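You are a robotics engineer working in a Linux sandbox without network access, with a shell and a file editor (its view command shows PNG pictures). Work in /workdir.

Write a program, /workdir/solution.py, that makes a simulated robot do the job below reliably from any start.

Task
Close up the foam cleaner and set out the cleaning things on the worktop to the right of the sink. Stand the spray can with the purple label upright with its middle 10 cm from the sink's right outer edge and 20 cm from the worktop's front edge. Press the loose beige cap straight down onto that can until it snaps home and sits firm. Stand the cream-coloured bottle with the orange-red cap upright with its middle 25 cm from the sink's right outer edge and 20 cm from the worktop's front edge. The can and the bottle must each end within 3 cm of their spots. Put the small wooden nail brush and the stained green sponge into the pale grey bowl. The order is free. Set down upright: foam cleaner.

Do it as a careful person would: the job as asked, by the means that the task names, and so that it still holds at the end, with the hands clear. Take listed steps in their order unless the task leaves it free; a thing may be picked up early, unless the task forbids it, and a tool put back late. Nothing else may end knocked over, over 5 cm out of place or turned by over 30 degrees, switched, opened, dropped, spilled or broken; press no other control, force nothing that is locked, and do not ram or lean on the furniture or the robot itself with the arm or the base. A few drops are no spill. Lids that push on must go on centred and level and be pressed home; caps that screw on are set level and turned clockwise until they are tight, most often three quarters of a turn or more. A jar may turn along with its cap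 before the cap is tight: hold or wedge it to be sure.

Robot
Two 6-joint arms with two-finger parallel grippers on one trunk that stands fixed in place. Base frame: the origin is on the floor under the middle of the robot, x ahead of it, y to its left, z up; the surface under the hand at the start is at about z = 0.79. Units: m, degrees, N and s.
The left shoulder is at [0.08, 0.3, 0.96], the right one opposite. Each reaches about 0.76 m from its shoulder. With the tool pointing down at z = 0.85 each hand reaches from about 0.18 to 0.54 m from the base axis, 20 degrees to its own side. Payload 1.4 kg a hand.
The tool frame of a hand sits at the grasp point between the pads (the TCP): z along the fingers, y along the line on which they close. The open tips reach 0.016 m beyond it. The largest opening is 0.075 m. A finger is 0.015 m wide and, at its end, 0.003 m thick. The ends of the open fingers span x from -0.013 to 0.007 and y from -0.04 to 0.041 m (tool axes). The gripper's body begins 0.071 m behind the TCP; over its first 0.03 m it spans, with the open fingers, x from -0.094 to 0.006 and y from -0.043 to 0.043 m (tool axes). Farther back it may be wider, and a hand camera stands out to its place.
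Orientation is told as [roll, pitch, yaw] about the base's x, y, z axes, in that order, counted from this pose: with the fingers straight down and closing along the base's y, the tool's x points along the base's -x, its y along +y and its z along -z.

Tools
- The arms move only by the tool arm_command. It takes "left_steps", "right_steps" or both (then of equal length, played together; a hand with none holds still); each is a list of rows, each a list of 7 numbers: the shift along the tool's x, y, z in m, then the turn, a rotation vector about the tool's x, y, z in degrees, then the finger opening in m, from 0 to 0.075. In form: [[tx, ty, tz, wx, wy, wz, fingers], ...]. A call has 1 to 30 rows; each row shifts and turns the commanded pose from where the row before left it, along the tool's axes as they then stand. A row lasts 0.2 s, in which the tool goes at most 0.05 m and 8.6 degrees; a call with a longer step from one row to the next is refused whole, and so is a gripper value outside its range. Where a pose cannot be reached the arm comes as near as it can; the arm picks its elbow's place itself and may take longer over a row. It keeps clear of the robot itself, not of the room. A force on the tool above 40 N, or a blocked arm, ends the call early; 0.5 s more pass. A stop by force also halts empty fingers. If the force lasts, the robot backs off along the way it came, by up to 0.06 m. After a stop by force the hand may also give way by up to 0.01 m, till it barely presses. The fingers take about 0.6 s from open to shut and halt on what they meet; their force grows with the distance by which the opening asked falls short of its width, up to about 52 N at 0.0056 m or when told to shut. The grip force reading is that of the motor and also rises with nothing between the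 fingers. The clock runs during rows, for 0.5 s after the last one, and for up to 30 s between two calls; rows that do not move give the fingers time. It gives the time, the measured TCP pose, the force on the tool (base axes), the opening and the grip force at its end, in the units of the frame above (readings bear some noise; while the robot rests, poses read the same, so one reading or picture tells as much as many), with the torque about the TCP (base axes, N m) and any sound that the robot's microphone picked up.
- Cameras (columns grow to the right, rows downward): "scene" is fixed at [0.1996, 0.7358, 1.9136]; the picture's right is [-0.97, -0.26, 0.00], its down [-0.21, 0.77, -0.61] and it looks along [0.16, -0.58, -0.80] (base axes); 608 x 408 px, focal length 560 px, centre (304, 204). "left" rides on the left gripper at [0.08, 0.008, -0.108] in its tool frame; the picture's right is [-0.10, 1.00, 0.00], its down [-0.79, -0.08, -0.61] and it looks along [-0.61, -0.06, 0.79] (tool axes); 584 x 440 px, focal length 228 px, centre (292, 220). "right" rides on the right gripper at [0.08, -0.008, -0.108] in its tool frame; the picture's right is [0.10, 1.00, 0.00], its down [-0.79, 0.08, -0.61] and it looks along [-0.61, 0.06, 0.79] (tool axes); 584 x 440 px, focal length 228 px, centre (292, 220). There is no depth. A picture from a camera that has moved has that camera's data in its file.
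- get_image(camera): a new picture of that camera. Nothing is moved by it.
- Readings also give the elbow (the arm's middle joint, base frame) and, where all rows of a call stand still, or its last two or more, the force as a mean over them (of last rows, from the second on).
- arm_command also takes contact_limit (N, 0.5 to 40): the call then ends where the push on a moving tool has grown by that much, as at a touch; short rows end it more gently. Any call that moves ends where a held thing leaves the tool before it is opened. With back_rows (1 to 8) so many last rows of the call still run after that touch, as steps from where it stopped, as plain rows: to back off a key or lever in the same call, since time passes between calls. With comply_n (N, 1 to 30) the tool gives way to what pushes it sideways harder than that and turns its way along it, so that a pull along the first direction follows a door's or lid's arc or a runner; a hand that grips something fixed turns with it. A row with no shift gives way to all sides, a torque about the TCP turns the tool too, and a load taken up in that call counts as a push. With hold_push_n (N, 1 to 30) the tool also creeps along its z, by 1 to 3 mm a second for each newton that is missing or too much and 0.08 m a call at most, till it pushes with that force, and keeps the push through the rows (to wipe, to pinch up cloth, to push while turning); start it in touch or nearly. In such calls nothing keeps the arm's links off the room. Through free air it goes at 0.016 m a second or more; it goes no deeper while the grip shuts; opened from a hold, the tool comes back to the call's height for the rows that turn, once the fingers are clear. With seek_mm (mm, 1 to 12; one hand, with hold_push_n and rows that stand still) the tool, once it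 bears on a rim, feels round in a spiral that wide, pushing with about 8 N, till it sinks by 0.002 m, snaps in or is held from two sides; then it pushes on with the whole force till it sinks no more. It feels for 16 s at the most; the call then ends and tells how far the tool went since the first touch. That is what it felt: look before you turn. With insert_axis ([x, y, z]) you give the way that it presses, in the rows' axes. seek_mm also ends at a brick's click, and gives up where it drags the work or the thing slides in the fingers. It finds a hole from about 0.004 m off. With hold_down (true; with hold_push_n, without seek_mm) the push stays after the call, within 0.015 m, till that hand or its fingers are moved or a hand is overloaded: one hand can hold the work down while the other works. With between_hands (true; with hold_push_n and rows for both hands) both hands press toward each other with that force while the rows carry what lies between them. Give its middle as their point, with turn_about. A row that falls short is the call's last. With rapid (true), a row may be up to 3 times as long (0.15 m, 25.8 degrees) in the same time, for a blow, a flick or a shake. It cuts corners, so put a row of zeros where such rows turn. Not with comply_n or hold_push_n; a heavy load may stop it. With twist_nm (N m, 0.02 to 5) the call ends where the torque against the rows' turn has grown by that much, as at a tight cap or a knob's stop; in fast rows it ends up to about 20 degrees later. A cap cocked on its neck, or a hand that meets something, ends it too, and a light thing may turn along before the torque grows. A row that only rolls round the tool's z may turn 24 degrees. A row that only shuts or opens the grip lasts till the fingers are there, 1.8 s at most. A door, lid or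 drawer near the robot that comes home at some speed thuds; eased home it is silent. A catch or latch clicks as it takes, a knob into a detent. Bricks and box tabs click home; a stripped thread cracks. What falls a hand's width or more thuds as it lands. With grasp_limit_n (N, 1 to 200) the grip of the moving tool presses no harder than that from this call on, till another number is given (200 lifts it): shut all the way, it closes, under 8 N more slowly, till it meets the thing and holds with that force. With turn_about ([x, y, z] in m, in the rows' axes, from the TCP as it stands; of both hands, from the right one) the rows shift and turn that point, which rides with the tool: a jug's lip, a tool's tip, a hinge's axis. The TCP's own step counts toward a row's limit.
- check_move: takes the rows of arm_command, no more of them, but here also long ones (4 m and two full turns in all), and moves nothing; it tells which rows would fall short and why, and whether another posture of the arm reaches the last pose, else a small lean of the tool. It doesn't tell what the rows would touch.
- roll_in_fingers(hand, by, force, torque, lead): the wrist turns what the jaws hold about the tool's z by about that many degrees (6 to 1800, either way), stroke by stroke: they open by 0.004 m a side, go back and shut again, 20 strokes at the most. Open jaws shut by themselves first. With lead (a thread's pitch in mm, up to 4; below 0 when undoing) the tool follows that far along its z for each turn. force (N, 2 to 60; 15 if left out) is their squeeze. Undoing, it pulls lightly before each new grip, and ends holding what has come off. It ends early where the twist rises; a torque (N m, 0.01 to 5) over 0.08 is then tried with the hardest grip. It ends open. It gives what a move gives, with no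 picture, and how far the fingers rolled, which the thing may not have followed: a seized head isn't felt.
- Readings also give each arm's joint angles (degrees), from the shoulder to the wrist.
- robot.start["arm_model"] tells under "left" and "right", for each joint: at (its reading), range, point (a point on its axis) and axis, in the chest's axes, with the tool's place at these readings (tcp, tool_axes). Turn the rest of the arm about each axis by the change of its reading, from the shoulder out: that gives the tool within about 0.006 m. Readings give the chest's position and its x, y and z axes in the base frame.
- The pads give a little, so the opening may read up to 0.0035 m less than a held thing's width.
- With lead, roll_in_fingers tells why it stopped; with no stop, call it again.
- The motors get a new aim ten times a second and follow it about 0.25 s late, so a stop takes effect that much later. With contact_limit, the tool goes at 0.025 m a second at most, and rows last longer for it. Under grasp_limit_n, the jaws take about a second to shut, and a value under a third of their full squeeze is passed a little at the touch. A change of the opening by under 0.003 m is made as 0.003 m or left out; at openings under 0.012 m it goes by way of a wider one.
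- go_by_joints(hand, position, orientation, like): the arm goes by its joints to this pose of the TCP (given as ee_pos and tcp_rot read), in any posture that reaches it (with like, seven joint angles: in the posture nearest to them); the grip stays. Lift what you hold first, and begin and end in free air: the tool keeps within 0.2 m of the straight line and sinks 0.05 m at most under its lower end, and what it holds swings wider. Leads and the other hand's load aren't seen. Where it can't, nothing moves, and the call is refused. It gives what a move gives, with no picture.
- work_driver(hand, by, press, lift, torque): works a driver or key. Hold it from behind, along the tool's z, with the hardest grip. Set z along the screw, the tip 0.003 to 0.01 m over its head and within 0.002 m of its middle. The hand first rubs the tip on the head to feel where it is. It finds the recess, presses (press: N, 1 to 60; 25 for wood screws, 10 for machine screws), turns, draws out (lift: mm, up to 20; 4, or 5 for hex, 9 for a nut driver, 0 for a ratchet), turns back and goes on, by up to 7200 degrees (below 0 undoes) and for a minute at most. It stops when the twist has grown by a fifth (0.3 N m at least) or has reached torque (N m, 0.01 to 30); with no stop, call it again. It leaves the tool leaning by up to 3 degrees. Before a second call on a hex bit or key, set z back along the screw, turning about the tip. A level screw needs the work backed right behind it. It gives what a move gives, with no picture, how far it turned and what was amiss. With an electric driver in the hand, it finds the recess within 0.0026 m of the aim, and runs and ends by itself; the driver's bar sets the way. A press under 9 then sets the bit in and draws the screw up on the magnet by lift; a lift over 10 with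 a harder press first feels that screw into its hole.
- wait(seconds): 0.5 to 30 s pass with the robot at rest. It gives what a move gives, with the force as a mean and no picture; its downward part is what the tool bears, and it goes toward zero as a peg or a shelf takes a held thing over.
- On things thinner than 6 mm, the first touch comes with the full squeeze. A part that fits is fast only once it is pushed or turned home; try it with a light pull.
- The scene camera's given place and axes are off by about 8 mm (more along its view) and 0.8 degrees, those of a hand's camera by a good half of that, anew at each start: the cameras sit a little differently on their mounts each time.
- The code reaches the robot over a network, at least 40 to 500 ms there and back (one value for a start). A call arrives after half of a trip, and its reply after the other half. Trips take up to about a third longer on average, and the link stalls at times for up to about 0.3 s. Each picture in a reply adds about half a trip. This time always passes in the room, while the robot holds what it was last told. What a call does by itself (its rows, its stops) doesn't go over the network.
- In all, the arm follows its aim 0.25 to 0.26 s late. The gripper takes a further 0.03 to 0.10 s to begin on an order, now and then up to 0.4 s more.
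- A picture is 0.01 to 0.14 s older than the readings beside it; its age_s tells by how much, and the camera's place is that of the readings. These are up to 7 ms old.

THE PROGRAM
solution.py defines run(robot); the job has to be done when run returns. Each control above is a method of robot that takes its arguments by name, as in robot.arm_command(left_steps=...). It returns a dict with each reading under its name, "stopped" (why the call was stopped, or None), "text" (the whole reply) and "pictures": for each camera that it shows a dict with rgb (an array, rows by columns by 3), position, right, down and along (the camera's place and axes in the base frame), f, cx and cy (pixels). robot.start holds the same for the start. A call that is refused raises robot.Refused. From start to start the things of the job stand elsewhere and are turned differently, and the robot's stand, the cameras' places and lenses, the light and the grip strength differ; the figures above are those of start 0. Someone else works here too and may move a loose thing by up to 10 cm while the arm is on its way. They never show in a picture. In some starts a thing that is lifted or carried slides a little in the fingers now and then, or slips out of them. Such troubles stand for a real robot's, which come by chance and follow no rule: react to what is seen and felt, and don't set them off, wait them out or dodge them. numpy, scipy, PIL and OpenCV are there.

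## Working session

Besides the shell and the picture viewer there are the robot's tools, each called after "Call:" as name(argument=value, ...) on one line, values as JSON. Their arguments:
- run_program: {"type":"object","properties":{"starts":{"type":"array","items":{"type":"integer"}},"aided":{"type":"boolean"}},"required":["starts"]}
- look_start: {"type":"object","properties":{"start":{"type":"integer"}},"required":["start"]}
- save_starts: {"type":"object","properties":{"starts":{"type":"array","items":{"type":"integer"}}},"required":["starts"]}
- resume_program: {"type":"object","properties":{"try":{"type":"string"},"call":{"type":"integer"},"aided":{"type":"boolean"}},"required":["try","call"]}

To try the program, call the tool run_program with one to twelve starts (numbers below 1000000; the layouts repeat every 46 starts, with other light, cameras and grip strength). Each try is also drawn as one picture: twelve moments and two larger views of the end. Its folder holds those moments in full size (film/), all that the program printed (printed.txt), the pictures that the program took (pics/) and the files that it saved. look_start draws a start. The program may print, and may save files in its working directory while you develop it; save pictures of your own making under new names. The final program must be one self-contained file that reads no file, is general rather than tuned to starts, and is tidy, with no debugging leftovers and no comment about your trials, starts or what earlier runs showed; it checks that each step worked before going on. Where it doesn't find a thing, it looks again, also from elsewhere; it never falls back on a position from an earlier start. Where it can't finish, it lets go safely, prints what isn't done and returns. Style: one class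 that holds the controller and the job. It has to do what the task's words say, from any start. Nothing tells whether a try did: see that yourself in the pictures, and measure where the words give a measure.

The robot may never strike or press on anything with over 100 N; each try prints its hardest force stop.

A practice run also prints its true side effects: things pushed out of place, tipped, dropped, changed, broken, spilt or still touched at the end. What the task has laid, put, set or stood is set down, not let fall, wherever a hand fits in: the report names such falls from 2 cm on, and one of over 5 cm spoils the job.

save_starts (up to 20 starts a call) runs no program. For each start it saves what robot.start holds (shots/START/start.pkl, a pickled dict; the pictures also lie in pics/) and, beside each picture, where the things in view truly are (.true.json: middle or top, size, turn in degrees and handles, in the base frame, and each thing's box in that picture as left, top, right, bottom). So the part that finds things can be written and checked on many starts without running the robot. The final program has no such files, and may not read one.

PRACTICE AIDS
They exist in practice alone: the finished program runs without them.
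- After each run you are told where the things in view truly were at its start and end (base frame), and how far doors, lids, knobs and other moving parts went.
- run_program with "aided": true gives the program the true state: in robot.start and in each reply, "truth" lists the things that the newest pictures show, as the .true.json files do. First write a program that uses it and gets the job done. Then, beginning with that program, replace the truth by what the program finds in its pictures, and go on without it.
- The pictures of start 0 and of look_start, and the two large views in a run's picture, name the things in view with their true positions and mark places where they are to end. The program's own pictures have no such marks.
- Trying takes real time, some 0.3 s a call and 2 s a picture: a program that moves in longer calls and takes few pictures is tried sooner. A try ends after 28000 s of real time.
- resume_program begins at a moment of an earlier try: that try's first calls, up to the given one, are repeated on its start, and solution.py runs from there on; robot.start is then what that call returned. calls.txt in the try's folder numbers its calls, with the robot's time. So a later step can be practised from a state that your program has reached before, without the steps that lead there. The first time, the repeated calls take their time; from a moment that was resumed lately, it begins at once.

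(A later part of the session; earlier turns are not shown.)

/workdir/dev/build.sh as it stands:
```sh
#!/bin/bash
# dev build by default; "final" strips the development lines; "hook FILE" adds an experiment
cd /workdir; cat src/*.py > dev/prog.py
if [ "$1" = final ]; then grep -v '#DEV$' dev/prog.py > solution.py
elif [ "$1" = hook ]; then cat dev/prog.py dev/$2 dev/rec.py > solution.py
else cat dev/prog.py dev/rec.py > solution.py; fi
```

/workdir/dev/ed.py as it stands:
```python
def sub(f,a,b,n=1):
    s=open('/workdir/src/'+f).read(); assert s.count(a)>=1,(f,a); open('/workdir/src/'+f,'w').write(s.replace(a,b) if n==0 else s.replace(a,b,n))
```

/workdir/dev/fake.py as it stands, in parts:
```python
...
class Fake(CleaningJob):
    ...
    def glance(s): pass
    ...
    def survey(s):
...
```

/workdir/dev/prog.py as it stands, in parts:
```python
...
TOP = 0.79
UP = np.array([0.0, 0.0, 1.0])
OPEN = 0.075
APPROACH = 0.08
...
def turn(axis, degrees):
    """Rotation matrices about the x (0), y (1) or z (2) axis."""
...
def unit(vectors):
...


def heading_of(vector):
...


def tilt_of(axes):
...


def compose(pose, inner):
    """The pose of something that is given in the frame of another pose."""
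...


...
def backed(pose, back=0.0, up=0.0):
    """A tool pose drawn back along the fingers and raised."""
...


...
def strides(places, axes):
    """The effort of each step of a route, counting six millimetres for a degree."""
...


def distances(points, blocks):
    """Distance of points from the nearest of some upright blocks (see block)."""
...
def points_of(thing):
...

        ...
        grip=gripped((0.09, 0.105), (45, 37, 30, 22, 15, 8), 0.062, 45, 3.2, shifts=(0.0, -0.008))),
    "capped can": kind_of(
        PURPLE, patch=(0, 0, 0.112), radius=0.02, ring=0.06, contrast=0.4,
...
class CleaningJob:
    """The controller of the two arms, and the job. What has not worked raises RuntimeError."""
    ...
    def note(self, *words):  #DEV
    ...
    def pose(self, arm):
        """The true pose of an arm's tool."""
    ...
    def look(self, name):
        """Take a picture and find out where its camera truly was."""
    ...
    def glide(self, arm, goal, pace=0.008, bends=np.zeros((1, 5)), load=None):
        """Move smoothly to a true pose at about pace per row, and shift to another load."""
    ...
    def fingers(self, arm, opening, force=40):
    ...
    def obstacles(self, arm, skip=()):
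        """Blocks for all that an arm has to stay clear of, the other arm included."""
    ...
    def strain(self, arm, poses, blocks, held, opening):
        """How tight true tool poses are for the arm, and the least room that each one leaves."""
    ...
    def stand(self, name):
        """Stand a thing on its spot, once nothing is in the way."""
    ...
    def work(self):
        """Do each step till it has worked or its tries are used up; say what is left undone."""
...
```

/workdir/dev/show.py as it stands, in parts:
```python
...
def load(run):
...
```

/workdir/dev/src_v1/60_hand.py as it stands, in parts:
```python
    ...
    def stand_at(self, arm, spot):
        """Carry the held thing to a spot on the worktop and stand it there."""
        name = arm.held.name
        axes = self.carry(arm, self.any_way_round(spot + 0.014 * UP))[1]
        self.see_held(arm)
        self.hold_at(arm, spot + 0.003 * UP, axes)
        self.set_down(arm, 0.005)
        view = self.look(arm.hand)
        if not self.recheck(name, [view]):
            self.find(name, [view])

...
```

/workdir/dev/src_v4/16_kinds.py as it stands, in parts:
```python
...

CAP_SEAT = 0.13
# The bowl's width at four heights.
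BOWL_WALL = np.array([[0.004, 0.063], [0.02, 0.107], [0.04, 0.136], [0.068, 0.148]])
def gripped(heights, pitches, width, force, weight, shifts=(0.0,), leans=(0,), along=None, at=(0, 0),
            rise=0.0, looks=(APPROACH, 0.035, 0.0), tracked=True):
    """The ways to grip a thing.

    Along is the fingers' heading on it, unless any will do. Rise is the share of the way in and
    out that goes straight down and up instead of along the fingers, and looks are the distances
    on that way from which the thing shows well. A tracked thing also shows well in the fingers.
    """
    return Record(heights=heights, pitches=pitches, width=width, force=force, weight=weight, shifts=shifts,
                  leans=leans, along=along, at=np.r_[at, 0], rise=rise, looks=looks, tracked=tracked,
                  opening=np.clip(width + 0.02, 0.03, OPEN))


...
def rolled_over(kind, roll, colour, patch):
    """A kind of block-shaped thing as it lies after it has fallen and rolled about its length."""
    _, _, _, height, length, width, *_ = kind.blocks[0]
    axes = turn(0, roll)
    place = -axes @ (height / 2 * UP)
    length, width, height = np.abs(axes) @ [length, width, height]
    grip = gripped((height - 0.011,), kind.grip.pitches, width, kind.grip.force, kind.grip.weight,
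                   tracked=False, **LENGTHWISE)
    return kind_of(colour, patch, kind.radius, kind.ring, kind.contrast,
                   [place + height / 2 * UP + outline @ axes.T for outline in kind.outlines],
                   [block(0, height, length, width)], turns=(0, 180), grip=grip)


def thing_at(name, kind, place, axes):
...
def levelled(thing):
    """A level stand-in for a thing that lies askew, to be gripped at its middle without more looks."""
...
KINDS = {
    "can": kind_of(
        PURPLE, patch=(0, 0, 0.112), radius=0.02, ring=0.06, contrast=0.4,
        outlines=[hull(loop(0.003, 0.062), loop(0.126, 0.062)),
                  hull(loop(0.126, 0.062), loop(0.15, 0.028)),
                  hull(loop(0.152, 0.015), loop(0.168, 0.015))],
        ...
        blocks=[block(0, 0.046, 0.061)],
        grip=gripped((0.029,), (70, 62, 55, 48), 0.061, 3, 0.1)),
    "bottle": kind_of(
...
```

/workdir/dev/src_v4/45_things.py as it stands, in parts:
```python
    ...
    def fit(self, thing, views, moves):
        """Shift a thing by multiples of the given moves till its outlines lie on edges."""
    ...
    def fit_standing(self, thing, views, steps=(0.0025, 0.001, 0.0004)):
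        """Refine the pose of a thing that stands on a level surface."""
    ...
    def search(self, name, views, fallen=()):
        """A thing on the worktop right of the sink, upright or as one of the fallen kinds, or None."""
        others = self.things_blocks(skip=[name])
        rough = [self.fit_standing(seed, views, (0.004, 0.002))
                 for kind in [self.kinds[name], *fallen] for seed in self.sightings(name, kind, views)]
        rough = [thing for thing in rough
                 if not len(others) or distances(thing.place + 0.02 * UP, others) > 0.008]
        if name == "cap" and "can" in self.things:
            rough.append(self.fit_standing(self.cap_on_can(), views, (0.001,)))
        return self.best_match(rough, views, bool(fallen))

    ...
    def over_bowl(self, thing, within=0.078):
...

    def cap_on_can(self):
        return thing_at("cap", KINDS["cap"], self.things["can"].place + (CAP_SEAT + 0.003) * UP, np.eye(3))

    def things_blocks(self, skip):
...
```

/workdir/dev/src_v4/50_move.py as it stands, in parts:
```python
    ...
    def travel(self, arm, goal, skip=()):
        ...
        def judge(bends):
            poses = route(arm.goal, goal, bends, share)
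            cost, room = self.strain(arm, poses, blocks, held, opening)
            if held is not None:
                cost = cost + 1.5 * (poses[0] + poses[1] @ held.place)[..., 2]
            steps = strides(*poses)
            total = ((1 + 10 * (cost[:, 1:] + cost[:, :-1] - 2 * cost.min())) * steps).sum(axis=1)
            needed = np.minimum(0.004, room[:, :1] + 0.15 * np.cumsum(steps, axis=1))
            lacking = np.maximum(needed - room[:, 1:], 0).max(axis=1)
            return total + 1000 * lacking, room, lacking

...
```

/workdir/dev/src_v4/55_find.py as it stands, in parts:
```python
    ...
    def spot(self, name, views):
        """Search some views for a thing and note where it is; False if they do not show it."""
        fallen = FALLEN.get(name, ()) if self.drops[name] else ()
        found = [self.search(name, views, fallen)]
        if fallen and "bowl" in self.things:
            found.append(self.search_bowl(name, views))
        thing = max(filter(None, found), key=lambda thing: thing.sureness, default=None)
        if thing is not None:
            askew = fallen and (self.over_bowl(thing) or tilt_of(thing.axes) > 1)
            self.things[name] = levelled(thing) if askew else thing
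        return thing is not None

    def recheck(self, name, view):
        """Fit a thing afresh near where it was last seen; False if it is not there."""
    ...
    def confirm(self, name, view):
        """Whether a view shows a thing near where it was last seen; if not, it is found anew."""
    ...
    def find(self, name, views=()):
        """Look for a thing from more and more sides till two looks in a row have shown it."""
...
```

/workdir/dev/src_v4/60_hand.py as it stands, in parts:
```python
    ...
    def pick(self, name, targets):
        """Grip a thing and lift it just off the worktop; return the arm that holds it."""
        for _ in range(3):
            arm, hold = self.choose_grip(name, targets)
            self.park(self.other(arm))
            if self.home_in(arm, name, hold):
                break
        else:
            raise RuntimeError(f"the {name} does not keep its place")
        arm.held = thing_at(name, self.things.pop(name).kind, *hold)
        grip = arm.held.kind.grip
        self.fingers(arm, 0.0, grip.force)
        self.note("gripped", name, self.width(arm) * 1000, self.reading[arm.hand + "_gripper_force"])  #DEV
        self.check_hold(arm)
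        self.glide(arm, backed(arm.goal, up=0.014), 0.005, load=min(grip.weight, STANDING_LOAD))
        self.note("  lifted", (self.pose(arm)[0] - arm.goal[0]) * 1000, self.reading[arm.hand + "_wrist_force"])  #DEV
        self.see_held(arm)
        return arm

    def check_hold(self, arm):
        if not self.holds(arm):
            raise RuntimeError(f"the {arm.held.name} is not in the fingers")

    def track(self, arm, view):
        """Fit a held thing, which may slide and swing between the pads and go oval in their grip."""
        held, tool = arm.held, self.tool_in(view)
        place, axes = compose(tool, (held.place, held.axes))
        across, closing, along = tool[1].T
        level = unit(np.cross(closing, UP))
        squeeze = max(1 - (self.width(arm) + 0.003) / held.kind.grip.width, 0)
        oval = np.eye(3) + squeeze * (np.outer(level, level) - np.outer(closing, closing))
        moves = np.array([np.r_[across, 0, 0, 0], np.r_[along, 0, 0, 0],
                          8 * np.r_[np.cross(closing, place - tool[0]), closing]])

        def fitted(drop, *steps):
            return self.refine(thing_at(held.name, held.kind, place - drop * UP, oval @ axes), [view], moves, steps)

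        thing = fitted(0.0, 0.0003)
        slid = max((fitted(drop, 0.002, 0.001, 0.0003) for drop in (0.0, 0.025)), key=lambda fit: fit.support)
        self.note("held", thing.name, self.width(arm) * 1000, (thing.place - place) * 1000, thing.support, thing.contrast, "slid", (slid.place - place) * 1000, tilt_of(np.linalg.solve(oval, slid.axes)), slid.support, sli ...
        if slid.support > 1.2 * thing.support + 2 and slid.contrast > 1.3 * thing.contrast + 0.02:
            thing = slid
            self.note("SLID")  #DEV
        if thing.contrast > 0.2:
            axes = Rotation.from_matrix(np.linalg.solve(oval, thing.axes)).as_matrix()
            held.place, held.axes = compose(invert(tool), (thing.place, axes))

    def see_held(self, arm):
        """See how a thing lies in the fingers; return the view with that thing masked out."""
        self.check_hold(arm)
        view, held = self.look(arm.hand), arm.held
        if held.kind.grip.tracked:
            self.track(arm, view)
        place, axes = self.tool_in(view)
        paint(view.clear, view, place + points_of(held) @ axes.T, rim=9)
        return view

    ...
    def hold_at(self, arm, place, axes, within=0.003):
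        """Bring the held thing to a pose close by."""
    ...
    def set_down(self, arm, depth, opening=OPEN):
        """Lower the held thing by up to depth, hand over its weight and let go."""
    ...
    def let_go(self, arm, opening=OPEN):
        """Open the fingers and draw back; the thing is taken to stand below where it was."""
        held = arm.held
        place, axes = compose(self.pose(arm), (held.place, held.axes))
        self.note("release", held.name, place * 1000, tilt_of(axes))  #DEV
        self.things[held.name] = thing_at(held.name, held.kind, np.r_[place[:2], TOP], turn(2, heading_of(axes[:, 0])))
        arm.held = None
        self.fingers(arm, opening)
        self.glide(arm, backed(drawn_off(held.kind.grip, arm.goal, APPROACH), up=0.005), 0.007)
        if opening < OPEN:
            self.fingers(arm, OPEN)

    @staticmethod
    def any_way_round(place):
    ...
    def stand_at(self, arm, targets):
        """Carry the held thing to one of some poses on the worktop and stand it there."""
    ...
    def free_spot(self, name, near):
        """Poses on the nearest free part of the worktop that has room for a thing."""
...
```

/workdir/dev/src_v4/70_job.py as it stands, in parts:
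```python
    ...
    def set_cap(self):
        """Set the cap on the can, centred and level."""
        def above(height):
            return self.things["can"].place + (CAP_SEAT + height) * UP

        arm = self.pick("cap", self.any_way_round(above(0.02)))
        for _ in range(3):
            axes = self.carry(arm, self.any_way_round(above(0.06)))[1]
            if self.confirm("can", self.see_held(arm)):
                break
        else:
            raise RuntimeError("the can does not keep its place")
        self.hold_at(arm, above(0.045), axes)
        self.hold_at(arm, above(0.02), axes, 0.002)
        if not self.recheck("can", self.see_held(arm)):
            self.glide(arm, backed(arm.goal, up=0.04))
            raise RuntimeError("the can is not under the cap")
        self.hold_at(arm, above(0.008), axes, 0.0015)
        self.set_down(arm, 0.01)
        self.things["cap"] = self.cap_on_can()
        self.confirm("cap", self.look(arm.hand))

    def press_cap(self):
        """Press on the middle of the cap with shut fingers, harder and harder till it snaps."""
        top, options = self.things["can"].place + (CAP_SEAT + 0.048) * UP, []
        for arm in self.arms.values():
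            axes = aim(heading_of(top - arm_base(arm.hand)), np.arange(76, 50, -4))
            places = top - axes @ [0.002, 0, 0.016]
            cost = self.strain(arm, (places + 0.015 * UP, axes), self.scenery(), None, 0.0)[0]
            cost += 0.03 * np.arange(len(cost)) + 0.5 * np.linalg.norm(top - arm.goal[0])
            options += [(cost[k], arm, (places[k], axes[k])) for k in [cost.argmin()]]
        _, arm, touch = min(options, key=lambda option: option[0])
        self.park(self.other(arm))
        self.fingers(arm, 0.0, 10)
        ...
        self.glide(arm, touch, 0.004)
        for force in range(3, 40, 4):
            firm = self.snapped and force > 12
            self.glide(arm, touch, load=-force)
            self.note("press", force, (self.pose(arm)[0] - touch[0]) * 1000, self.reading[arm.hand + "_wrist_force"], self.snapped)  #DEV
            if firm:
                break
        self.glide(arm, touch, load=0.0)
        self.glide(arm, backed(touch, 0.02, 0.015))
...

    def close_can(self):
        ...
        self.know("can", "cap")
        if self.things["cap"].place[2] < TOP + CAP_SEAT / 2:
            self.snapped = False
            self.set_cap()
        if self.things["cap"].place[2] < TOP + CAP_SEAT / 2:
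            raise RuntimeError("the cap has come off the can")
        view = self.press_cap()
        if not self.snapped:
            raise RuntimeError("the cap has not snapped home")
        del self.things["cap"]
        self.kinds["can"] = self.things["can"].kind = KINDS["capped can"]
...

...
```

```bash
cd /workdir/dev; grep -n "tracked" ../src/*.py | cut -c1-150; PYTHONPATH=. python3 - <<'EOF'
from ed import sub
sub('16_kinds.py','''CAP_SEAT = 0.13
''','''# How high the cap's foot is on the can; its place and tilt when it hangs askew on the button.
CAP_SEAT = 0.13
CAP_ASKEW = np.array([0.007, 0.0, 0.136]), 23
''')
sub('16_kinds.py','rise=0.0, looks=(APPROACH, 0.035, 0.0), tracked=True):','rise=0.0, looks=(APPROACH, 0.035, 0.0), tracking=(0.0003,)):')
sub('16_kinds.py','''on that way from which the thing shows well. A tracked thing also shows well in the fingers.
''','''on that way from which the thing shows well. If it shows well in the fingers, tracking gives the
    steps by which it is fitted there.
''')
sub('16_kinds.py','looks=looks, tracked=tracked,','looks=looks, tracking=tracking,')
sub('16_kinds.py','tracked=False','tracking=()',0)
sub('16_kinds.py','0.061, 3, 0.1)),','0.061, 3, 0.1, tracking=(0.001, 0.0003))),')
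sub('60_hand.py','held.kind.grip.tracked','held.kind.grip.tracking')
sub('60_hand.py','''        level = unit(np.cross(closing, UP))
''','')
sub('60_hand.py','oval = np.eye(3) + squeeze * (np.outer(level, level) - np.outer(closing, closing))','oval = np.eye(3) - squeeze * np.outer(closing, closing)')
sub('60_hand.py','thing = fitted(0.0, 0.0003)','thing = fitted(0.0, *held.kind.grip.tracking)')
sub('45_things.py','''            rough.append(self.fit_standing(self.cap_on_can(), views, (0.001,)))
''','''            rough += [self.fit_standing(seed, views, (0.001,)) for seed in self.cap_rests()]
''')
sub('45_things.py','''    def cap_on_can(self):
        return thing_at("cap", KINDS["cap"], self.things["can"].place + (CAP_SEAT + 0.003) * UP, np.eye(3))
''','''    def cap_rests(self):
        """How the cap may lie on the can: level, or else askew to any side."""
        foot, (place, tilt) = self.things["can"].place, CAP_ASKEW
        return [thing_at("cap", KINDS["cap"], foot + (CAP_SEAT + 0.002) * UP, np.eye(3))] + [
            thing_at("cap", KINDS["cap"], foot + facing @ place, facing @ turn(1, tilt))
            for facing in turn(2, np.arange(0, 360, 30))]
''')
sub('55_find.py','askew = fallen and (self.over_bowl(thing) or tilt_of(thing.axes) > 1)','askew = tilt_of(thing.axes) > 1 or fallen and self.over_bowl(thing)')
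sub('70_job.py','''        self.hold_at(arm, above(0.02), axes, 0.002)
        if not self.recheck("can", self.see_held(arm)):
            self.glide(arm, backed(arm.goal, up=0.04))
            raise RuntimeError("the can is not under the cap")
        self.hold_at(arm, above(0.008), axes, 0.0015)
        self.set_down(arm, 0.01)
        self.things["cap"] = self.cap_on_can()
        self.confirm("cap", self.look(arm.hand))
''','''        for _ in range(3):
            self.hold_at(arm, above(0.02), axes, 0.002)
            if not self.recheck("can", self.see_held(arm)):
                self.glide(arm, backed(arm.goal, up=0.04))
                raise RuntimeError("the can is not under the cap")
            place = compose(arm.goal, (arm.held.place, arm.held.axes))[0]
            self.note("cap off", (place - above(0.02)) * 1000)  #DEV
            if np.linalg.norm(place - above(0.02)) < 0.003:
                break
        self.hold_at(arm, above(0.008), axes, 0.0015)
        self.set_down(arm, 0.01)
        self.things["cap"], view = self.cap_rests()[0], self.look(arm.hand)
        if not self.spot("cap", [view]):
            self.find("cap", [view])

    def take_cap_off(self):
        """Lift the cap off the can and stand it on the worktop."""
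        spot = self.free_spot("cap", self.things["cap"].place)
        arm = self.pick("cap", spot)
        self.glide(arm, backed(arm.goal, up=0.04), 0.006)
        self.stand_at(arm, spot)
        self.find("cap")

    def cap_state(self):
        cap = self.things["cap"]
        if cap.place[2] < TOP + CAP_SEAT / 2:
            return "off"
        return "level" if cap.kind is KINDS["cap"] else "askew"
''')
sub('70_job.py','''        """Press on the middle of the cap with shut fingers, harder and harder till it snaps."""
''','''        """Press on the middle of the cap with shut fingers, harder and harder till it snaps.

        Return a view of the result, and whether the cap has gone home. One that stands too high or
        gives way to a side is askew, and is pressed no further.
        """
''')
sub('70_job.py','''        for force in range(3, 40, 4):
            firm = self.snapped and force > 12
            self.glide(arm, touch, load=-force)
            self.note("press", force, (self.pose(arm)[0] - touch[0]) * 1000, self.reading[arm.hand + "_wrist_force"], self.snapped)  #DEV
            if firm:
                break
''','''        gaps = []
        for force in range(3, 36, 4):
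            firm = self.snapped and force > 12
            self.glide(arm, touch, load=-force)
            gaps.append(self.pose(arm)[0] - touch[0])
            self.note("press", force, gaps[-1] * 1000, self.reading[arm.hand + "_wrist_force"], self.snapped)  #DEV
            level = self.snapped or gaps[0][2] < 0.0055
            steady = np.linalg.norm((gaps[-1] - gaps[0])[:2]) < 0.005 and gaps[-1][2] > -0.008
            if firm or not (level and steady):
                break
''')
sub('70_job.py','''        self.fingers(arm, OPEN)
        return self.look(arm.hand)
''','''        self.fingers(arm, OPEN)
        return self.look(arm.hand), self.snapped or level and steady
''')
sub('70_job.py','''        if self.things["cap"].place[2] < TOP + CAP_SEAT / 2:
            self.snapped = False
            self.set_cap()
        if self.things["cap"].place[2] < TOP + CAP_SEAT / 2:
            raise RuntimeError("the cap has come off the can")
        view = self.press_cap()
        if not self.snapped:
            raise RuntimeError("the cap has not snapped home")
''','''        if self.cap_state() == "askew" and not self.snapped:
            self.take_cap_off()
        if self.cap_state() == "off":
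            self.snapped = False
            self.set_cap()
        if self.cap_state() != "level" and not self.snapped:
            raise RuntimeError(f"the cap is {self.cap_state()}")
        view, home = self.press_cap()
        if not home:
            self.find("cap", [view])
            if self.cap_state() == "level":
                self.things["cap"] = levelled(self.things["cap"])
            raise RuntimeError("the cap has not snapped home")
''')
EOF
cd ..; bash dev/build.sh; cd dev; cat > t_seat.py <<'EOF'
from show import *
import re
for d in sorted(sum([glob.glob('/workdir/runs/%s_*'%p) for p in sys.argv[1:]],[])):
    run=d.split('/')[-1]
    try: job,V=load(run); k=int(re.search(r'\|(\d+) release cap',open(d+'/notes.txt').read())[1])+1
    except Exception: continue
    v=V[k]; job.kinds=dict(KINDS); job.things=v.things; job.robot=Record()
    R=[job.fit_standing(job.fit_standing(s,[v],(0.001,)),[v]) for s in job.cap_rests()]; M=[t.support*t.tint**.5 for t in R]
    t0=time.time(); t=job.search('cap',[v])
    print(run[9:],'level %.0f (%.2f) askew %.0f'%(M[0],R[0].sureness,max(M[1:])),None if t is None else (np.round((t.place-job.things['can'].place)*1000),round(tilt_of(t.axes)),round(heading_of(t.axes[:,0])),round(t.sureness,2)),'%.1fs'%(time.time()-t0))
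EOF
python3 t_seat.py 016 019 020
```

```text
../src/16_kinds.py:47:            rise=0.0, looks=(APPROACH, 0.035, 0.0), tracked=True):
../src/16_kinds.py:52:    on that way from which the thing shows well. A tracked thing also shows well in the fingers.
../src/16_kinds.py:55:                  leans=leans, along=along, at=np.r_[at, 0], rise=rise, looks=looks, tracked=tracked,
../src/16_kinds.py:82:                   tracked=False, **LENGTHWISE)
../src/16_kinds.py:99:    grip = altered(grip, looks=(), tracked=False, opening=min(grip.width + 0.026, OPEN))
../src/16_kinds.py:143:        grip=gripped((0.023,), (80, 70, 60, 50), 0.06, 10, 0.2, tracked=False, **LENGTHWISE)),
../src/16_kinds.py:158:                     rise=0.65, looks=(APPROACH,), tracked=False)),
../src/60_hand.py:121:        if held.kind.grip.tracked:
63 level 42 (1.64) askew 37 (array([  0.,   1., 132.]), 0, 0, np.float64(1.64)) 0.0s
64 level 17 (0.87) askew 25 (array([  3.,  -7., 136.]), 23, -30, np.float64(1.24)) 0.0s
65 level 51 (1.75) askew 48 (array([ -2.,   0., 132.]), 0, 0, np.float64(1.75)) 0.0s
66 level 40 (1.54) askew 35 (array([ -3.,   3., 132.]), 0, 0, np.float64(1.54)) 0.0s
67 level 40 (1.47) askew 33 (array([ -3.,   2., 132.]), 0, 0, np.float64(1.47)) 0.0s
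68 level 43 (1.53) askew 35 (array([ -2.,   3., 132.]), 0, 0, np.float64(1.53)) 0.0s
69 level 42 (1.58) askew 36 (array([ -3.,   3., 132.]), 0, 0, np.float64(1.58)) 0.0s
70 level 46 (1.73) askew 44 (array([ -3.,  -1., 132.]), 0, 0, np.float64(1.73)) 0.0s
71 level 41 (1.56) askew 34 (array([ -5.,   2., 132.]), 0, 0, np.float64(1.56)) 0.0s
72 level 44 (1.64) askew 41 (array([ -4.,   0., 132.]), 0, 0, np.float64(1.64)) 0.0s
73 level 37 (1.46) askew 34 (array([ -1.,   1., 132.]), 0, 0, np.float64(1.46)) 0.0s
74 level 47 (1.75) askew 44 (array([ -4.,   0., 132.]), 0, 0, np.float64(1.75)) 0.0s
75 level 38 (1.50) askew 34 (array([  0.,   1., 132.]), 0, 0, np.float64(1.5)) 0.0s
76 level 47 (1.76) askew 46 (array([ -2.,  -2., 136.]), 23, -150, np.float64(1.6)) 0.0s
77 level 39 (1.48) askew 33 (array([ -2.,   1., 132.]), 0, 0, np.float64(1.48)) 0.0s
78 level 46 (1.70) askew 45 (array([ -1.,  -2., 136.]), 23, -150, np.float64(1.56)) 0.0s
79 level 42 (1.55) askew 36 (array([ -2.,   0., 132.]), 0, 0, np.float64(1.55)) 0.1s
80 level 47 (1.72) askew 46 (array([ -1.,   1., 132.]), 0, 0, np.float64(1.72)) 0.0s
81 level 39 (1.48) askew 34 (array([  0.,   0., 132.]), 0, 0, np.float64(1.48)) 0.1s
82 level 48 (1.71) askew 48 (array([ -0.,   1., 136.]), 23, -150, np.float64(1.59)) 0.1s
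83 level 46 (1.71) askew 45 (array([ -3.,  -2., 132.]), 0, 0, np.float64(1.71)) 0.0s
85 level 52 (1.77) askew 44 (array([  0.,   1., 132.]), 0, 0, np.float64(1.77)) 0.0s
95 level 3 (0.55) askew 3 (array([-431.,   90.,    0.]), 0, -145, np.float64(1.37)) 0.0s
101 level 25 (1.06) askew 35 (array([  9.,   3., 136.]), 23, 0, np.float64(1.66)) 0.0s
141 level 49 (1.76) askew 47 (array([ -5.,  -2., 132.]), 0, 0, np.float64(1.76)) 0.0s
147 level 50 (1.80) askew 46 (array([  0.,   0., 132.]), 0, 0, np.float64(1.8)) 0.1s
84 level 45 (1.71) askew 43 (array([ -4.,   0., 132.]), 0, 0, np.float64(1.71)) 0.0s
86 level 45 (1.60) askew 39 (array([ -5.,   0., 132.]), 0, 0, np.float64(1.6)) 0.0s
87 level 39 (1.50) askew 36 (array([ -4.,   1., 132.]), 0, 0, np.float64(1.5)) 0.0s
88 level 47 (1.73) askew 45 (array([ -2.,  -1., 132.]), 0, 0, np.float64(1.73)) 0.0s
89 level 39 (1.48) askew 34 (array([ -3.,   3., 132.]), 0, 0, np.float64(1.48)) 0.0s
90 level 45 (1.71) askew 45 (array([ -4.,  -2., 136.]), 23, -150, np.float64(1.58)) 0.0s
91 level 47 (1.76) askew 44 (array([ -3.,  -2., 132.]), 0, 0, np.float64(1.76)) 0.0s
95 level 28 (1.22) askew 38 (array([  6.,   4., 136.]), 23, 30, np.float64(1.79)) 0.0s
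```

```bash
cd /workdir/dev; PYTHONPATH=. python3 - <<'EOF'
from ed import sub
sub('45_things.py','''            rough += [self.fit_standing(seed, views, (0.001,)) for seed in self.cap_rests()]
''','''            rough.append(self.cap_on_can(views))
''')
sub('45_things.py','''    def cap_rests(self):
        """How the cap may lie on the can: level, or else askew to any side."""
        foot, (place, tilt) = self.things["can"].place, CAP_ASKEW
        return [thing_at("cap", KINDS["cap"], foot + (CAP_SEAT + 0.002) * UP, np.eye(3))] + [
            thing_at("cap", KINDS["cap"], foot + facing @ place, facing @ turn(1, tilt))
            for facing in turn(2, np.arange(0, 360, 30))]
''','''    def cap_on_can(self, views):
        """The cap fitted on top of the can: level, unless it plainly hangs askew to some side."""
        def fitted(place, axes):
            seed = thing_at("cap", KINDS["cap"], self.things["can"].place + place, axes)
            return self.fit_standing(seed, views, (0.001,))

        level, (place, tilt) = fitted((CAP_SEAT + 0.002) * UP, np.eye(3)), CAP_ASKEW
        askew = max((fitted(facing @ place, facing @ turn(1, tilt)) for facing in turn(2, np.arange(0, 360, 30))),
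                    key=lambda fit: fit.support)
        self.note("cap level", level.support, "askew", askew.support)  #DEV
        return askew if askew.support > 1.15 * level.support + 1 else level
''')
sub('70_job.py','''        self.things["cap"], view = self.cap_rests()[0], self.look(arm.hand)
        if not self.spot''','''        view = self.look(arm.hand)
        self.things["cap"] = self.cap_on_can([view])
        if not self.spot''')
EOF
cd ..; bash dev/build.sh; cd dev; sed -i '/cap_rests/d; s/^    print(run\[9:\].*/    print(run[9:],L[0][10:],None if t is None else round(tilt_of(t.axes)),end=" | ")/; s/job.robot=Record()/L=[]; job.robot=Record(note=lambda t,j:L.append(t))/' t_seat.py; python3 t_seat.py 015 016 019 020; cat fake.py; cat hook_drop.py
```

```text
49 49.02 askew 48.60 0 | 53 36.83 askew 34.85 0 | 55 50.25 askew 44.70 0 | 56 50.40 askew 52.16 0 | 57 46.17 askew 46.04 0 | 61 46.88 askew 50.77 0 | 63 44.52 askew 38.43 0 | 64 17.93 askew 26.77 23 | 65 53.51 askew 50.50 0 | 66 39.82 askew 36.12 0 | 67 39.41 askew 33.80 0 | 68 42.90 askew 35.09 0 | 69 41.41 askew 37.25 0 | 70 46.81 askew 45.84 0 | 71 40.92 askew 35.95 0 | 72 46.56 askew 43.66 0 | 73 37.64 askew 36.08 0 | 74 49.09 askew 47.65 0 | 75 38.29 askew 33.82 0 | 76 49.36 askew 49.40 0 | 77 40.35 askew 34.09 0 | 78 46.49 askew 47.20 0 | 79 43.45 askew 38.38 0 | 80 48.89 askew 47.15 0 | 81 40.87 askew 34.24 0 | 82 48.99 askew 49.85 0 | 83 48.41 askew 47.22 0 | 85 53.16 askew 45.30 0 | 95 6.90 askew 9.75 0 | 101 25.76 askew 42.74 23 | 141 50.16 askew 48.66 0 | 147 51.35 askew 47.99 0 | 84 45.89 askew 44.24 0 | 86 45.42 askew 39.68 0 | 87 39.31 askew 36.22 0 | 88 48.46 askew 45.73 0 | 89 39.43 askew 35.45 0 | 90 47.14 askew 48.01 0 | 91 48.26 askew 46.72 0 | 95 28.02 askew 44.66 23 | # kinematic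 stand-in: planning only, on the true layouts
from offl import *
class Fake(CleaningJob):
    def __init__(s,lay,verbose=False):
        s.lines=[]; s.verbose=verbose
        st=pickle.load(open(f'/workdir/shots/{lay}/start.pkl','rb'))
        super().__init__(Record(start=st,note=s.log,Refused=KeyError)); s.T=truth(lay); s.minroom=1; s.rows=0
    def log(s,t,j):
        s.lines.append(t)
        if s.verbose and not t.startswith('  '): print(t)
    def joints(s,arm): return getattr(arm,'aims',None) if hasattr(arm,'aims') else super().joints(arm)
    def width(s,arm): return arm.held.kind.grip.width if arm.held else arm.opening
    def send(s,arm,rows,**k):
        s.rows+=len(rows)
        if arm.load<-12: s.snapped=True
    def look(s,n): return Record(place=np.zeros(3))
    def recheck(s,n,v): return True
    def see_held(s,arm): return None
    def glance(s): pass
    def seen_in_bowl(s,n,v): return True
    def find(s,n,v=()): pass
    def survey(s):
        s.corner=np.r_[s.T['corner'],TOP]
        for h,place,*a in SURVEY[-2:]: s.glide(s.arms[h],(np.array(place),aim(*a)))
        s.things={n:Record(name=n,kind=KINDS[n],place=np.r_[s.T[n][:2],TOP],axes=turn(2,s.T[n][2])) for n in s.T if n!='corner'}
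if __name__=='__main__':
    import re
    for lay in (map(int,sys.argv[1:]) if sys.argv[1:] else range(46)):
        j=Fake(lay,len(sys.argv)==2); t=time.time()
        try: j.work()
        except RuntimeError as e: print('FAIL',e)
        G=[re.sub(r'\s+',' ',re.sub(r'(\w\w)\w+ ([lr])\w+ (\S+) \d+',r'\1 \2 \3',l[5:])).replace('. ',' ').replace('.]',']') for l in j.lines if l.startswith('grip ')]
        rooms=[min(map(float,l.split('room')[1].strip(' []').split())) for l in j.lines if l.startswith('travel')]
        print(lay,'|'.join(G),'room %.0f rows %d t%.0f'%(min(rooms),j.rows,time.time()-t),flush=True)

# experiment: the brush and the sponge leave the fingers once each on the way to the bowl; stop after them
class Dropping(CleaningJob):
    done=()
    def carry(self, arm, targets, skip=()):
        n=arm.held.name
        if n in ('brush','sponge') and n not in self.done:
            self.done+=(n,)
            rng=np.random.default_rng(int(self.robot.start['pictures']['scene']['rgb'].sum())%100000+len(n))
            way=unit((arm.goal[0]-self.things['bowl'].place)*[1,1,0]); r=rng.choice([0.0,0.02,0.04,0.055,0.07,0.095])
            super().carry(arm,(targets[0]+way*r,targets[1]),skip); self.note('DROP',n,float(r))
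            self.fingers(arm,OPEN); self.fingers(arm,0.0,10); self.take_stock(arm); raise RuntimeError('dropped %s at %.3f'%(n,r))
        return super().carry(arm,targets,skip)
    def open_steps(self):
        return {k:v for k,v in super().open_steps().items() if 'bowl' in k}
def run(robot):
    Dropping(robot).work()
```

```bash
cd /workdir
cd dev; python3 - <<'EOF'
s=open('fake.py').read()
s=s.replace("    def glance(s): pass\n","""    def glance(s): pass
    def cap_on_can(s,v): return thing_at('cap',KINDS['cap'],s.things['can'].place+0.132*UP,np.eye(3))
    def spot(s,n,v): return True
    def pose(s,arm): return getattr(arm,'goal',None) or super().pose(arm)
    def drive(s,arm,places,axes,loads):
        if arm.held and len(places)>9:
            z=(places+axes@arm.held.place)[:,2]-TOP; s.high.append((arm.held.name,arm.hand[0],z.max()*1000,z.mean()*1000,float(s.lines[-1].split('room')[-1].strip(' []').split()[1]) if 'room' in s.lines[-1] else 99))
        super().drive(arm,places,axes,loads)
""").replace("s.lines=[];","s.lines=[]; s.high=[];")
open('fake.py','w').write(s)
EOF
cat > t_low.py <<'EOF'
from fake import *
import re
from multiprocessing import Pool
def one(lay):
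    j=Fake(lay); j.work()
    p=[l for l in j.lines if l.startswith('grip bottle')][-1].split('[')[1].split()[0]
    return lay,[h for h in j.high if h[0] in('bottle','holder','can')],p,np.round(j.corner[:2],2),[l for l in j.lines if 'TROUBLE' in l]
if __name__=='__main__':
    R=Pool(2).map(one,list(map(int,sys.argv[2:])) or range(46))
    if sys.argv[1]=='v':
        for lay,H,p,c,T in R: print(lay,c,p,' '.join('%s %s %.0f/%.0f r%.0f;'%h for h in H if h[0]!='can' or h[2]>20),T or '')
    for n in('bottle','holder','can'):
        A=np.array([h[2:] for r in R for h in r[1] if h[0]==n])
        if len(A): print(n,len(A),'peak',np.percentile(A[:,0],[50,90,100]).round(),'mean %.0f'%A[:,1].mean(),'room',np.percentile(A[:,2],[0,10,50]).round(1))
    print('troubles',sum(len(r[4]) for r in R))
EOF
time python3 t_low.py v
```

```text
0 [0.27 0.06] 3. bottle l 82/39 r10; 
1 [0.27 0.01] 3. bottle r 78/40 r10; 
2 [0.27 0.01] 3. bottle r 77/35 r10; 
3 [0.27 0.01] 3. holder r 20/16 r9; bottle r 85/38 r11; 
4 [0.27 0.11] 3. bottle l 81/37 r10; 
5 [0.27 0.21] 9. can l 31/20 r3; bottle l 72/31 r10; 
6 [0.27 0.01] 3. bottle r 91/40 r10; 
7 [0.27 0.11] 3. bottle l 80/39 r10; 
8 [0.27 0.01] 3. bottle r 83/34 r10; 
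9 [0.27 0.01] 3. holder r 20/16 r9; can r 22/14 r8; holder r 88/45 r14; bottle r 85/38 r11; 
10 [0.27 0.06] 3. bottle l 82/39 r10; 
11 [0.27 0.06] 3. bottle l 90/44 r10; 
12 [0.22 0.16] 15. bottle l 53/27 r10; 
13 [0.27 0.11] 3. bottle l 80/39 r10; 
14 [0.22 0.26] 22. bottle l 39/20 r10; 
15 [0.27 0.01] 3. bottle r 78/40 r10; 
16 [0.27 0.11] 3. bottle l 88/40 r10; 
17 [0.27 0.01] 3. bottle r 78/40 r10; 
18 [0.27 0.11] 3. bottle l 88/40 r10; 
19 [0.27 0.01] 3. bottle r 84/38 r10; 
20 [0.27 0.11] 3. bottle l 81/37 r10; 
21 [0.27 0.11] 3. bottle l 81/37 r10; 
22 [0.27 0.11] 3. bottle l 86/35 r10; 
23 [0.22 0.16] 15. bottle l 53/27 r10; 
24 [0.27 0.01] 3. bottle r 91/40 r10; 
25 [0.27 0.21] 9. bottle l 71/33 r10; 
26 [0.27 0.01] 3. bottle r 83/34 r10; 
27 [0.27 0.11] 3. bottle l 86/35 r10; 
28 [0.27 0.01] 3. bottle r 91/40 r10; 
29 [0.22 0.16] 15. bottle l 49/23 r10; 
30 [0.27 0.01] 3. bottle r 78/40 r10; 
31 [0.27 0.11] 3. bottle l 80/39 r10; 
32 [0.22 0.01] 15. bottle r 55/29 r10; 
33 [0.27 0.21] 9. bottle l 64/28 r10; 
34 [0.22 0.01] 15. bottle r 60/29 r10; 
35 [0.22 0.16] 15. bottle l 49/23 r10; 
36 [0.27 0.01] 3. bottle r 80/35 r10; 
37 [0.27 0.06] 3. bottle l 90/44 r10; 
38 [0.27 0.01] 3. bottle r 77/35 r10; 
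39 [ 0.27 -0.04] 3. bottle r 85/37 r10; 
40 [0.22 0.26] 22. bottle l 31/20 r10; 
41 [0.27 0.21] 9. bottle l 64/28 r10; 
42 [0.27 0.01] 3. bottle r 86/37 r10; 
43 [0.27 0.11] 3. bottle l 80/39 r10; 
44 [0.27 0.01] 3. bottle r 91/40 r10; 
45 [0.27 0.06] 3. bottle l 83/35 r10; 
bottle 46 peak [81. 90. 91.] mean 35 room [9.6 9.6 9.6]
holder 3 peak [20. 75. 88.] mean 25 room [8.8 8.8 8.8]
can 45 peak [14. 18. 31.] mean 14 room [ 3.4 17.8 30.2]
troubles 0
real	2m20.873s
user	4m31.756s
sys	0m2.085s
```

```bash
cd /workdir/dev; cat > t_low2.py <<'EOF'
from fake import *
import inspect,textwrap
from multiprocessing import Pool
SRC=textwrap.dedent(inspect.getsource(CleaningJob.travel))
def one(a):
    lay,subs=a; src=SRC
    for x,y in subs: assert x in src,x; src=src.replace(x,y)
    ns={}; exec(src,prog.__dict__,ns); Fake.travel=ns['travel']
    j=Fake(lay); j.survey()
    for n in('brush','sponge','cap'): del j.things[n]
    j.kinds['can']=KINDS['capped can']; j.things['can']=thing_at('can',KINDS['capped can'],j.corner+[.2,-.1,0],np.eye(3))
    R=[]; d=j.drive
    def drive(arm,places,axes,loads):
        if arm.held and len(places)>12:
            room=j.strain(arm,(places,axes),j.obstacles(arm),None,0.03)[1]
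            pts=places[:,None]+points_of(arm.held)@axes.mT
            R.append((room.min()*1000,distances(pts,j.obstacles(arm)).min()*1000,strides(places,axes).sum()))
        d(arm,places,axes,loads)
    j.drive=drive; j.stand('bottle')
    return [*[h for h in j.high][0][2:4],*R[0]]
if __name__=='__main__':
    L=[0,1,5,6,7,11,12,14,25,32,39,45]
    for subs in eval(sys.argv[1]):
        A=np.array(Pool(2).map(one,[(l,subs) for l in L]))
        print(subs,'\n  peak',A[:,0].round(),'mean %.0f'%A[:,1].mean(),'\n  hand',A[:,2].round(),'\n  held',A[:,3].round(),'len %.2f'%A[:,4].mean(),flush=True)
EOF
time python3 t_low2.py "[[],[('1.5 *','4 *')],[('1.5 *','10 *')],[('1.5 *','10 *'),('range(14)','range(30)')],[('1.5 *','25 *'),('range(14)','range(30)')]]"
```

```text
[] 
  peak [86. 91. 71. 91. 90. 86. 48. 45. 71. 65. 87. 86.] mean 33 
  hand [13. 21. 24. 21. 24. 13. 21. 25. 24. 24. 19. 13.] 
  held [10. 10. 11. 10. 10. 10. 10. 10. 11. 10. 10. 10.] len 0.46
[('1.5 *', '4 *')] 
  peak [79. 83. 53. 83. 72. 79. 49. 24. 53. 57. 77. 81.] mean 28 
  hand [13. 18. 15. 18. 11. 13. 24. 20. 15. 13. 14. 13.] 
  held [10. 10. 10. 10. 10. 10. 10. 10. 10. 10. 10. 10.] len 0.46
[('1.5 *', '10 *')] 
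  peak [71. 60. 36. 60. 61. 71. 31. 30. 36. 46. 63. 71.] mean 22 
  hand [11. 12. 11. 12.  8. 11. 12. 25. 11.  4. 13. 11.] 
  held [10.  8. 10.  8. 10. 10. 10. 10. 10. 11.  8. 10.] len 0.46
[('1.5 *', '10 *'), ('range(14)', 'range(30)')] 
  peak [57. 70. 29. 70. 56. 57. 18. 16. 29. 40. 42. 57.] mean 19 
  hand [ 9.  9.  6.  9.  8.  9. 12. 18.  6. 14.  6.  9.] 
  held [10. 10. 10. 10. 10. 10. 10. 11. 10. 11.  7. 10.] len 0.43
[('1.5 *', '25 *'), ('range(14)', 'range(30)')] 
  peak [52. 57. 19. 57. 59. 52. 22. 14. 19. 37. 46. 52.] mean 15 
  hand [ 4.  8.  7.  8.  9.  4. 11. 17.  7.  6.  5.  4.] 
  held [10. 10. 10. 10. 10. 10. 10. 11. 10. 10.  7. 10.] len 0.43
real	1m6.593s
user	2m0.895s
sys	0m3.858s
```

```bash
cd /workdir/dev; PYTHONPATH=. python3 - <<'EOF'
from ed import sub
sub('50_move.py','cost = cost + 1.5 * (poses','cost = cost + 4 * (poses')
EOF
python3 t_low.py v 3 9 5 0; cd ..; bash dev/build.sh; rm -rf dev/src_v5; cp -r src dev/src_v5
```

```text
3 [0.27 0.01] 3. holder r 20/16 r9; bottle r 85/38 r11; 
9 [0.27 0.01] 3. holder r 20/16 r9; can r 22/14 r8; holder r 88/45 r14; bottle r 85/38 r11; 
5 [0.27 0.21] 9. can l 31/20 r3; bottle l 72/31 r10; 
0 [0.27 0.06] 3. bottle l 82/39 r10; 
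bottle 4 peak [84. 85. 85.] mean 36 room [ 9.6  9.6 10.4]
holder 3 peak [20. 75. 88.] mean 25 room [8.8 8.8 8.8]
can 4 peak [20. 28. 31.] mean 16 room [ 3.4  4.8 14.2]
troubles 0
```

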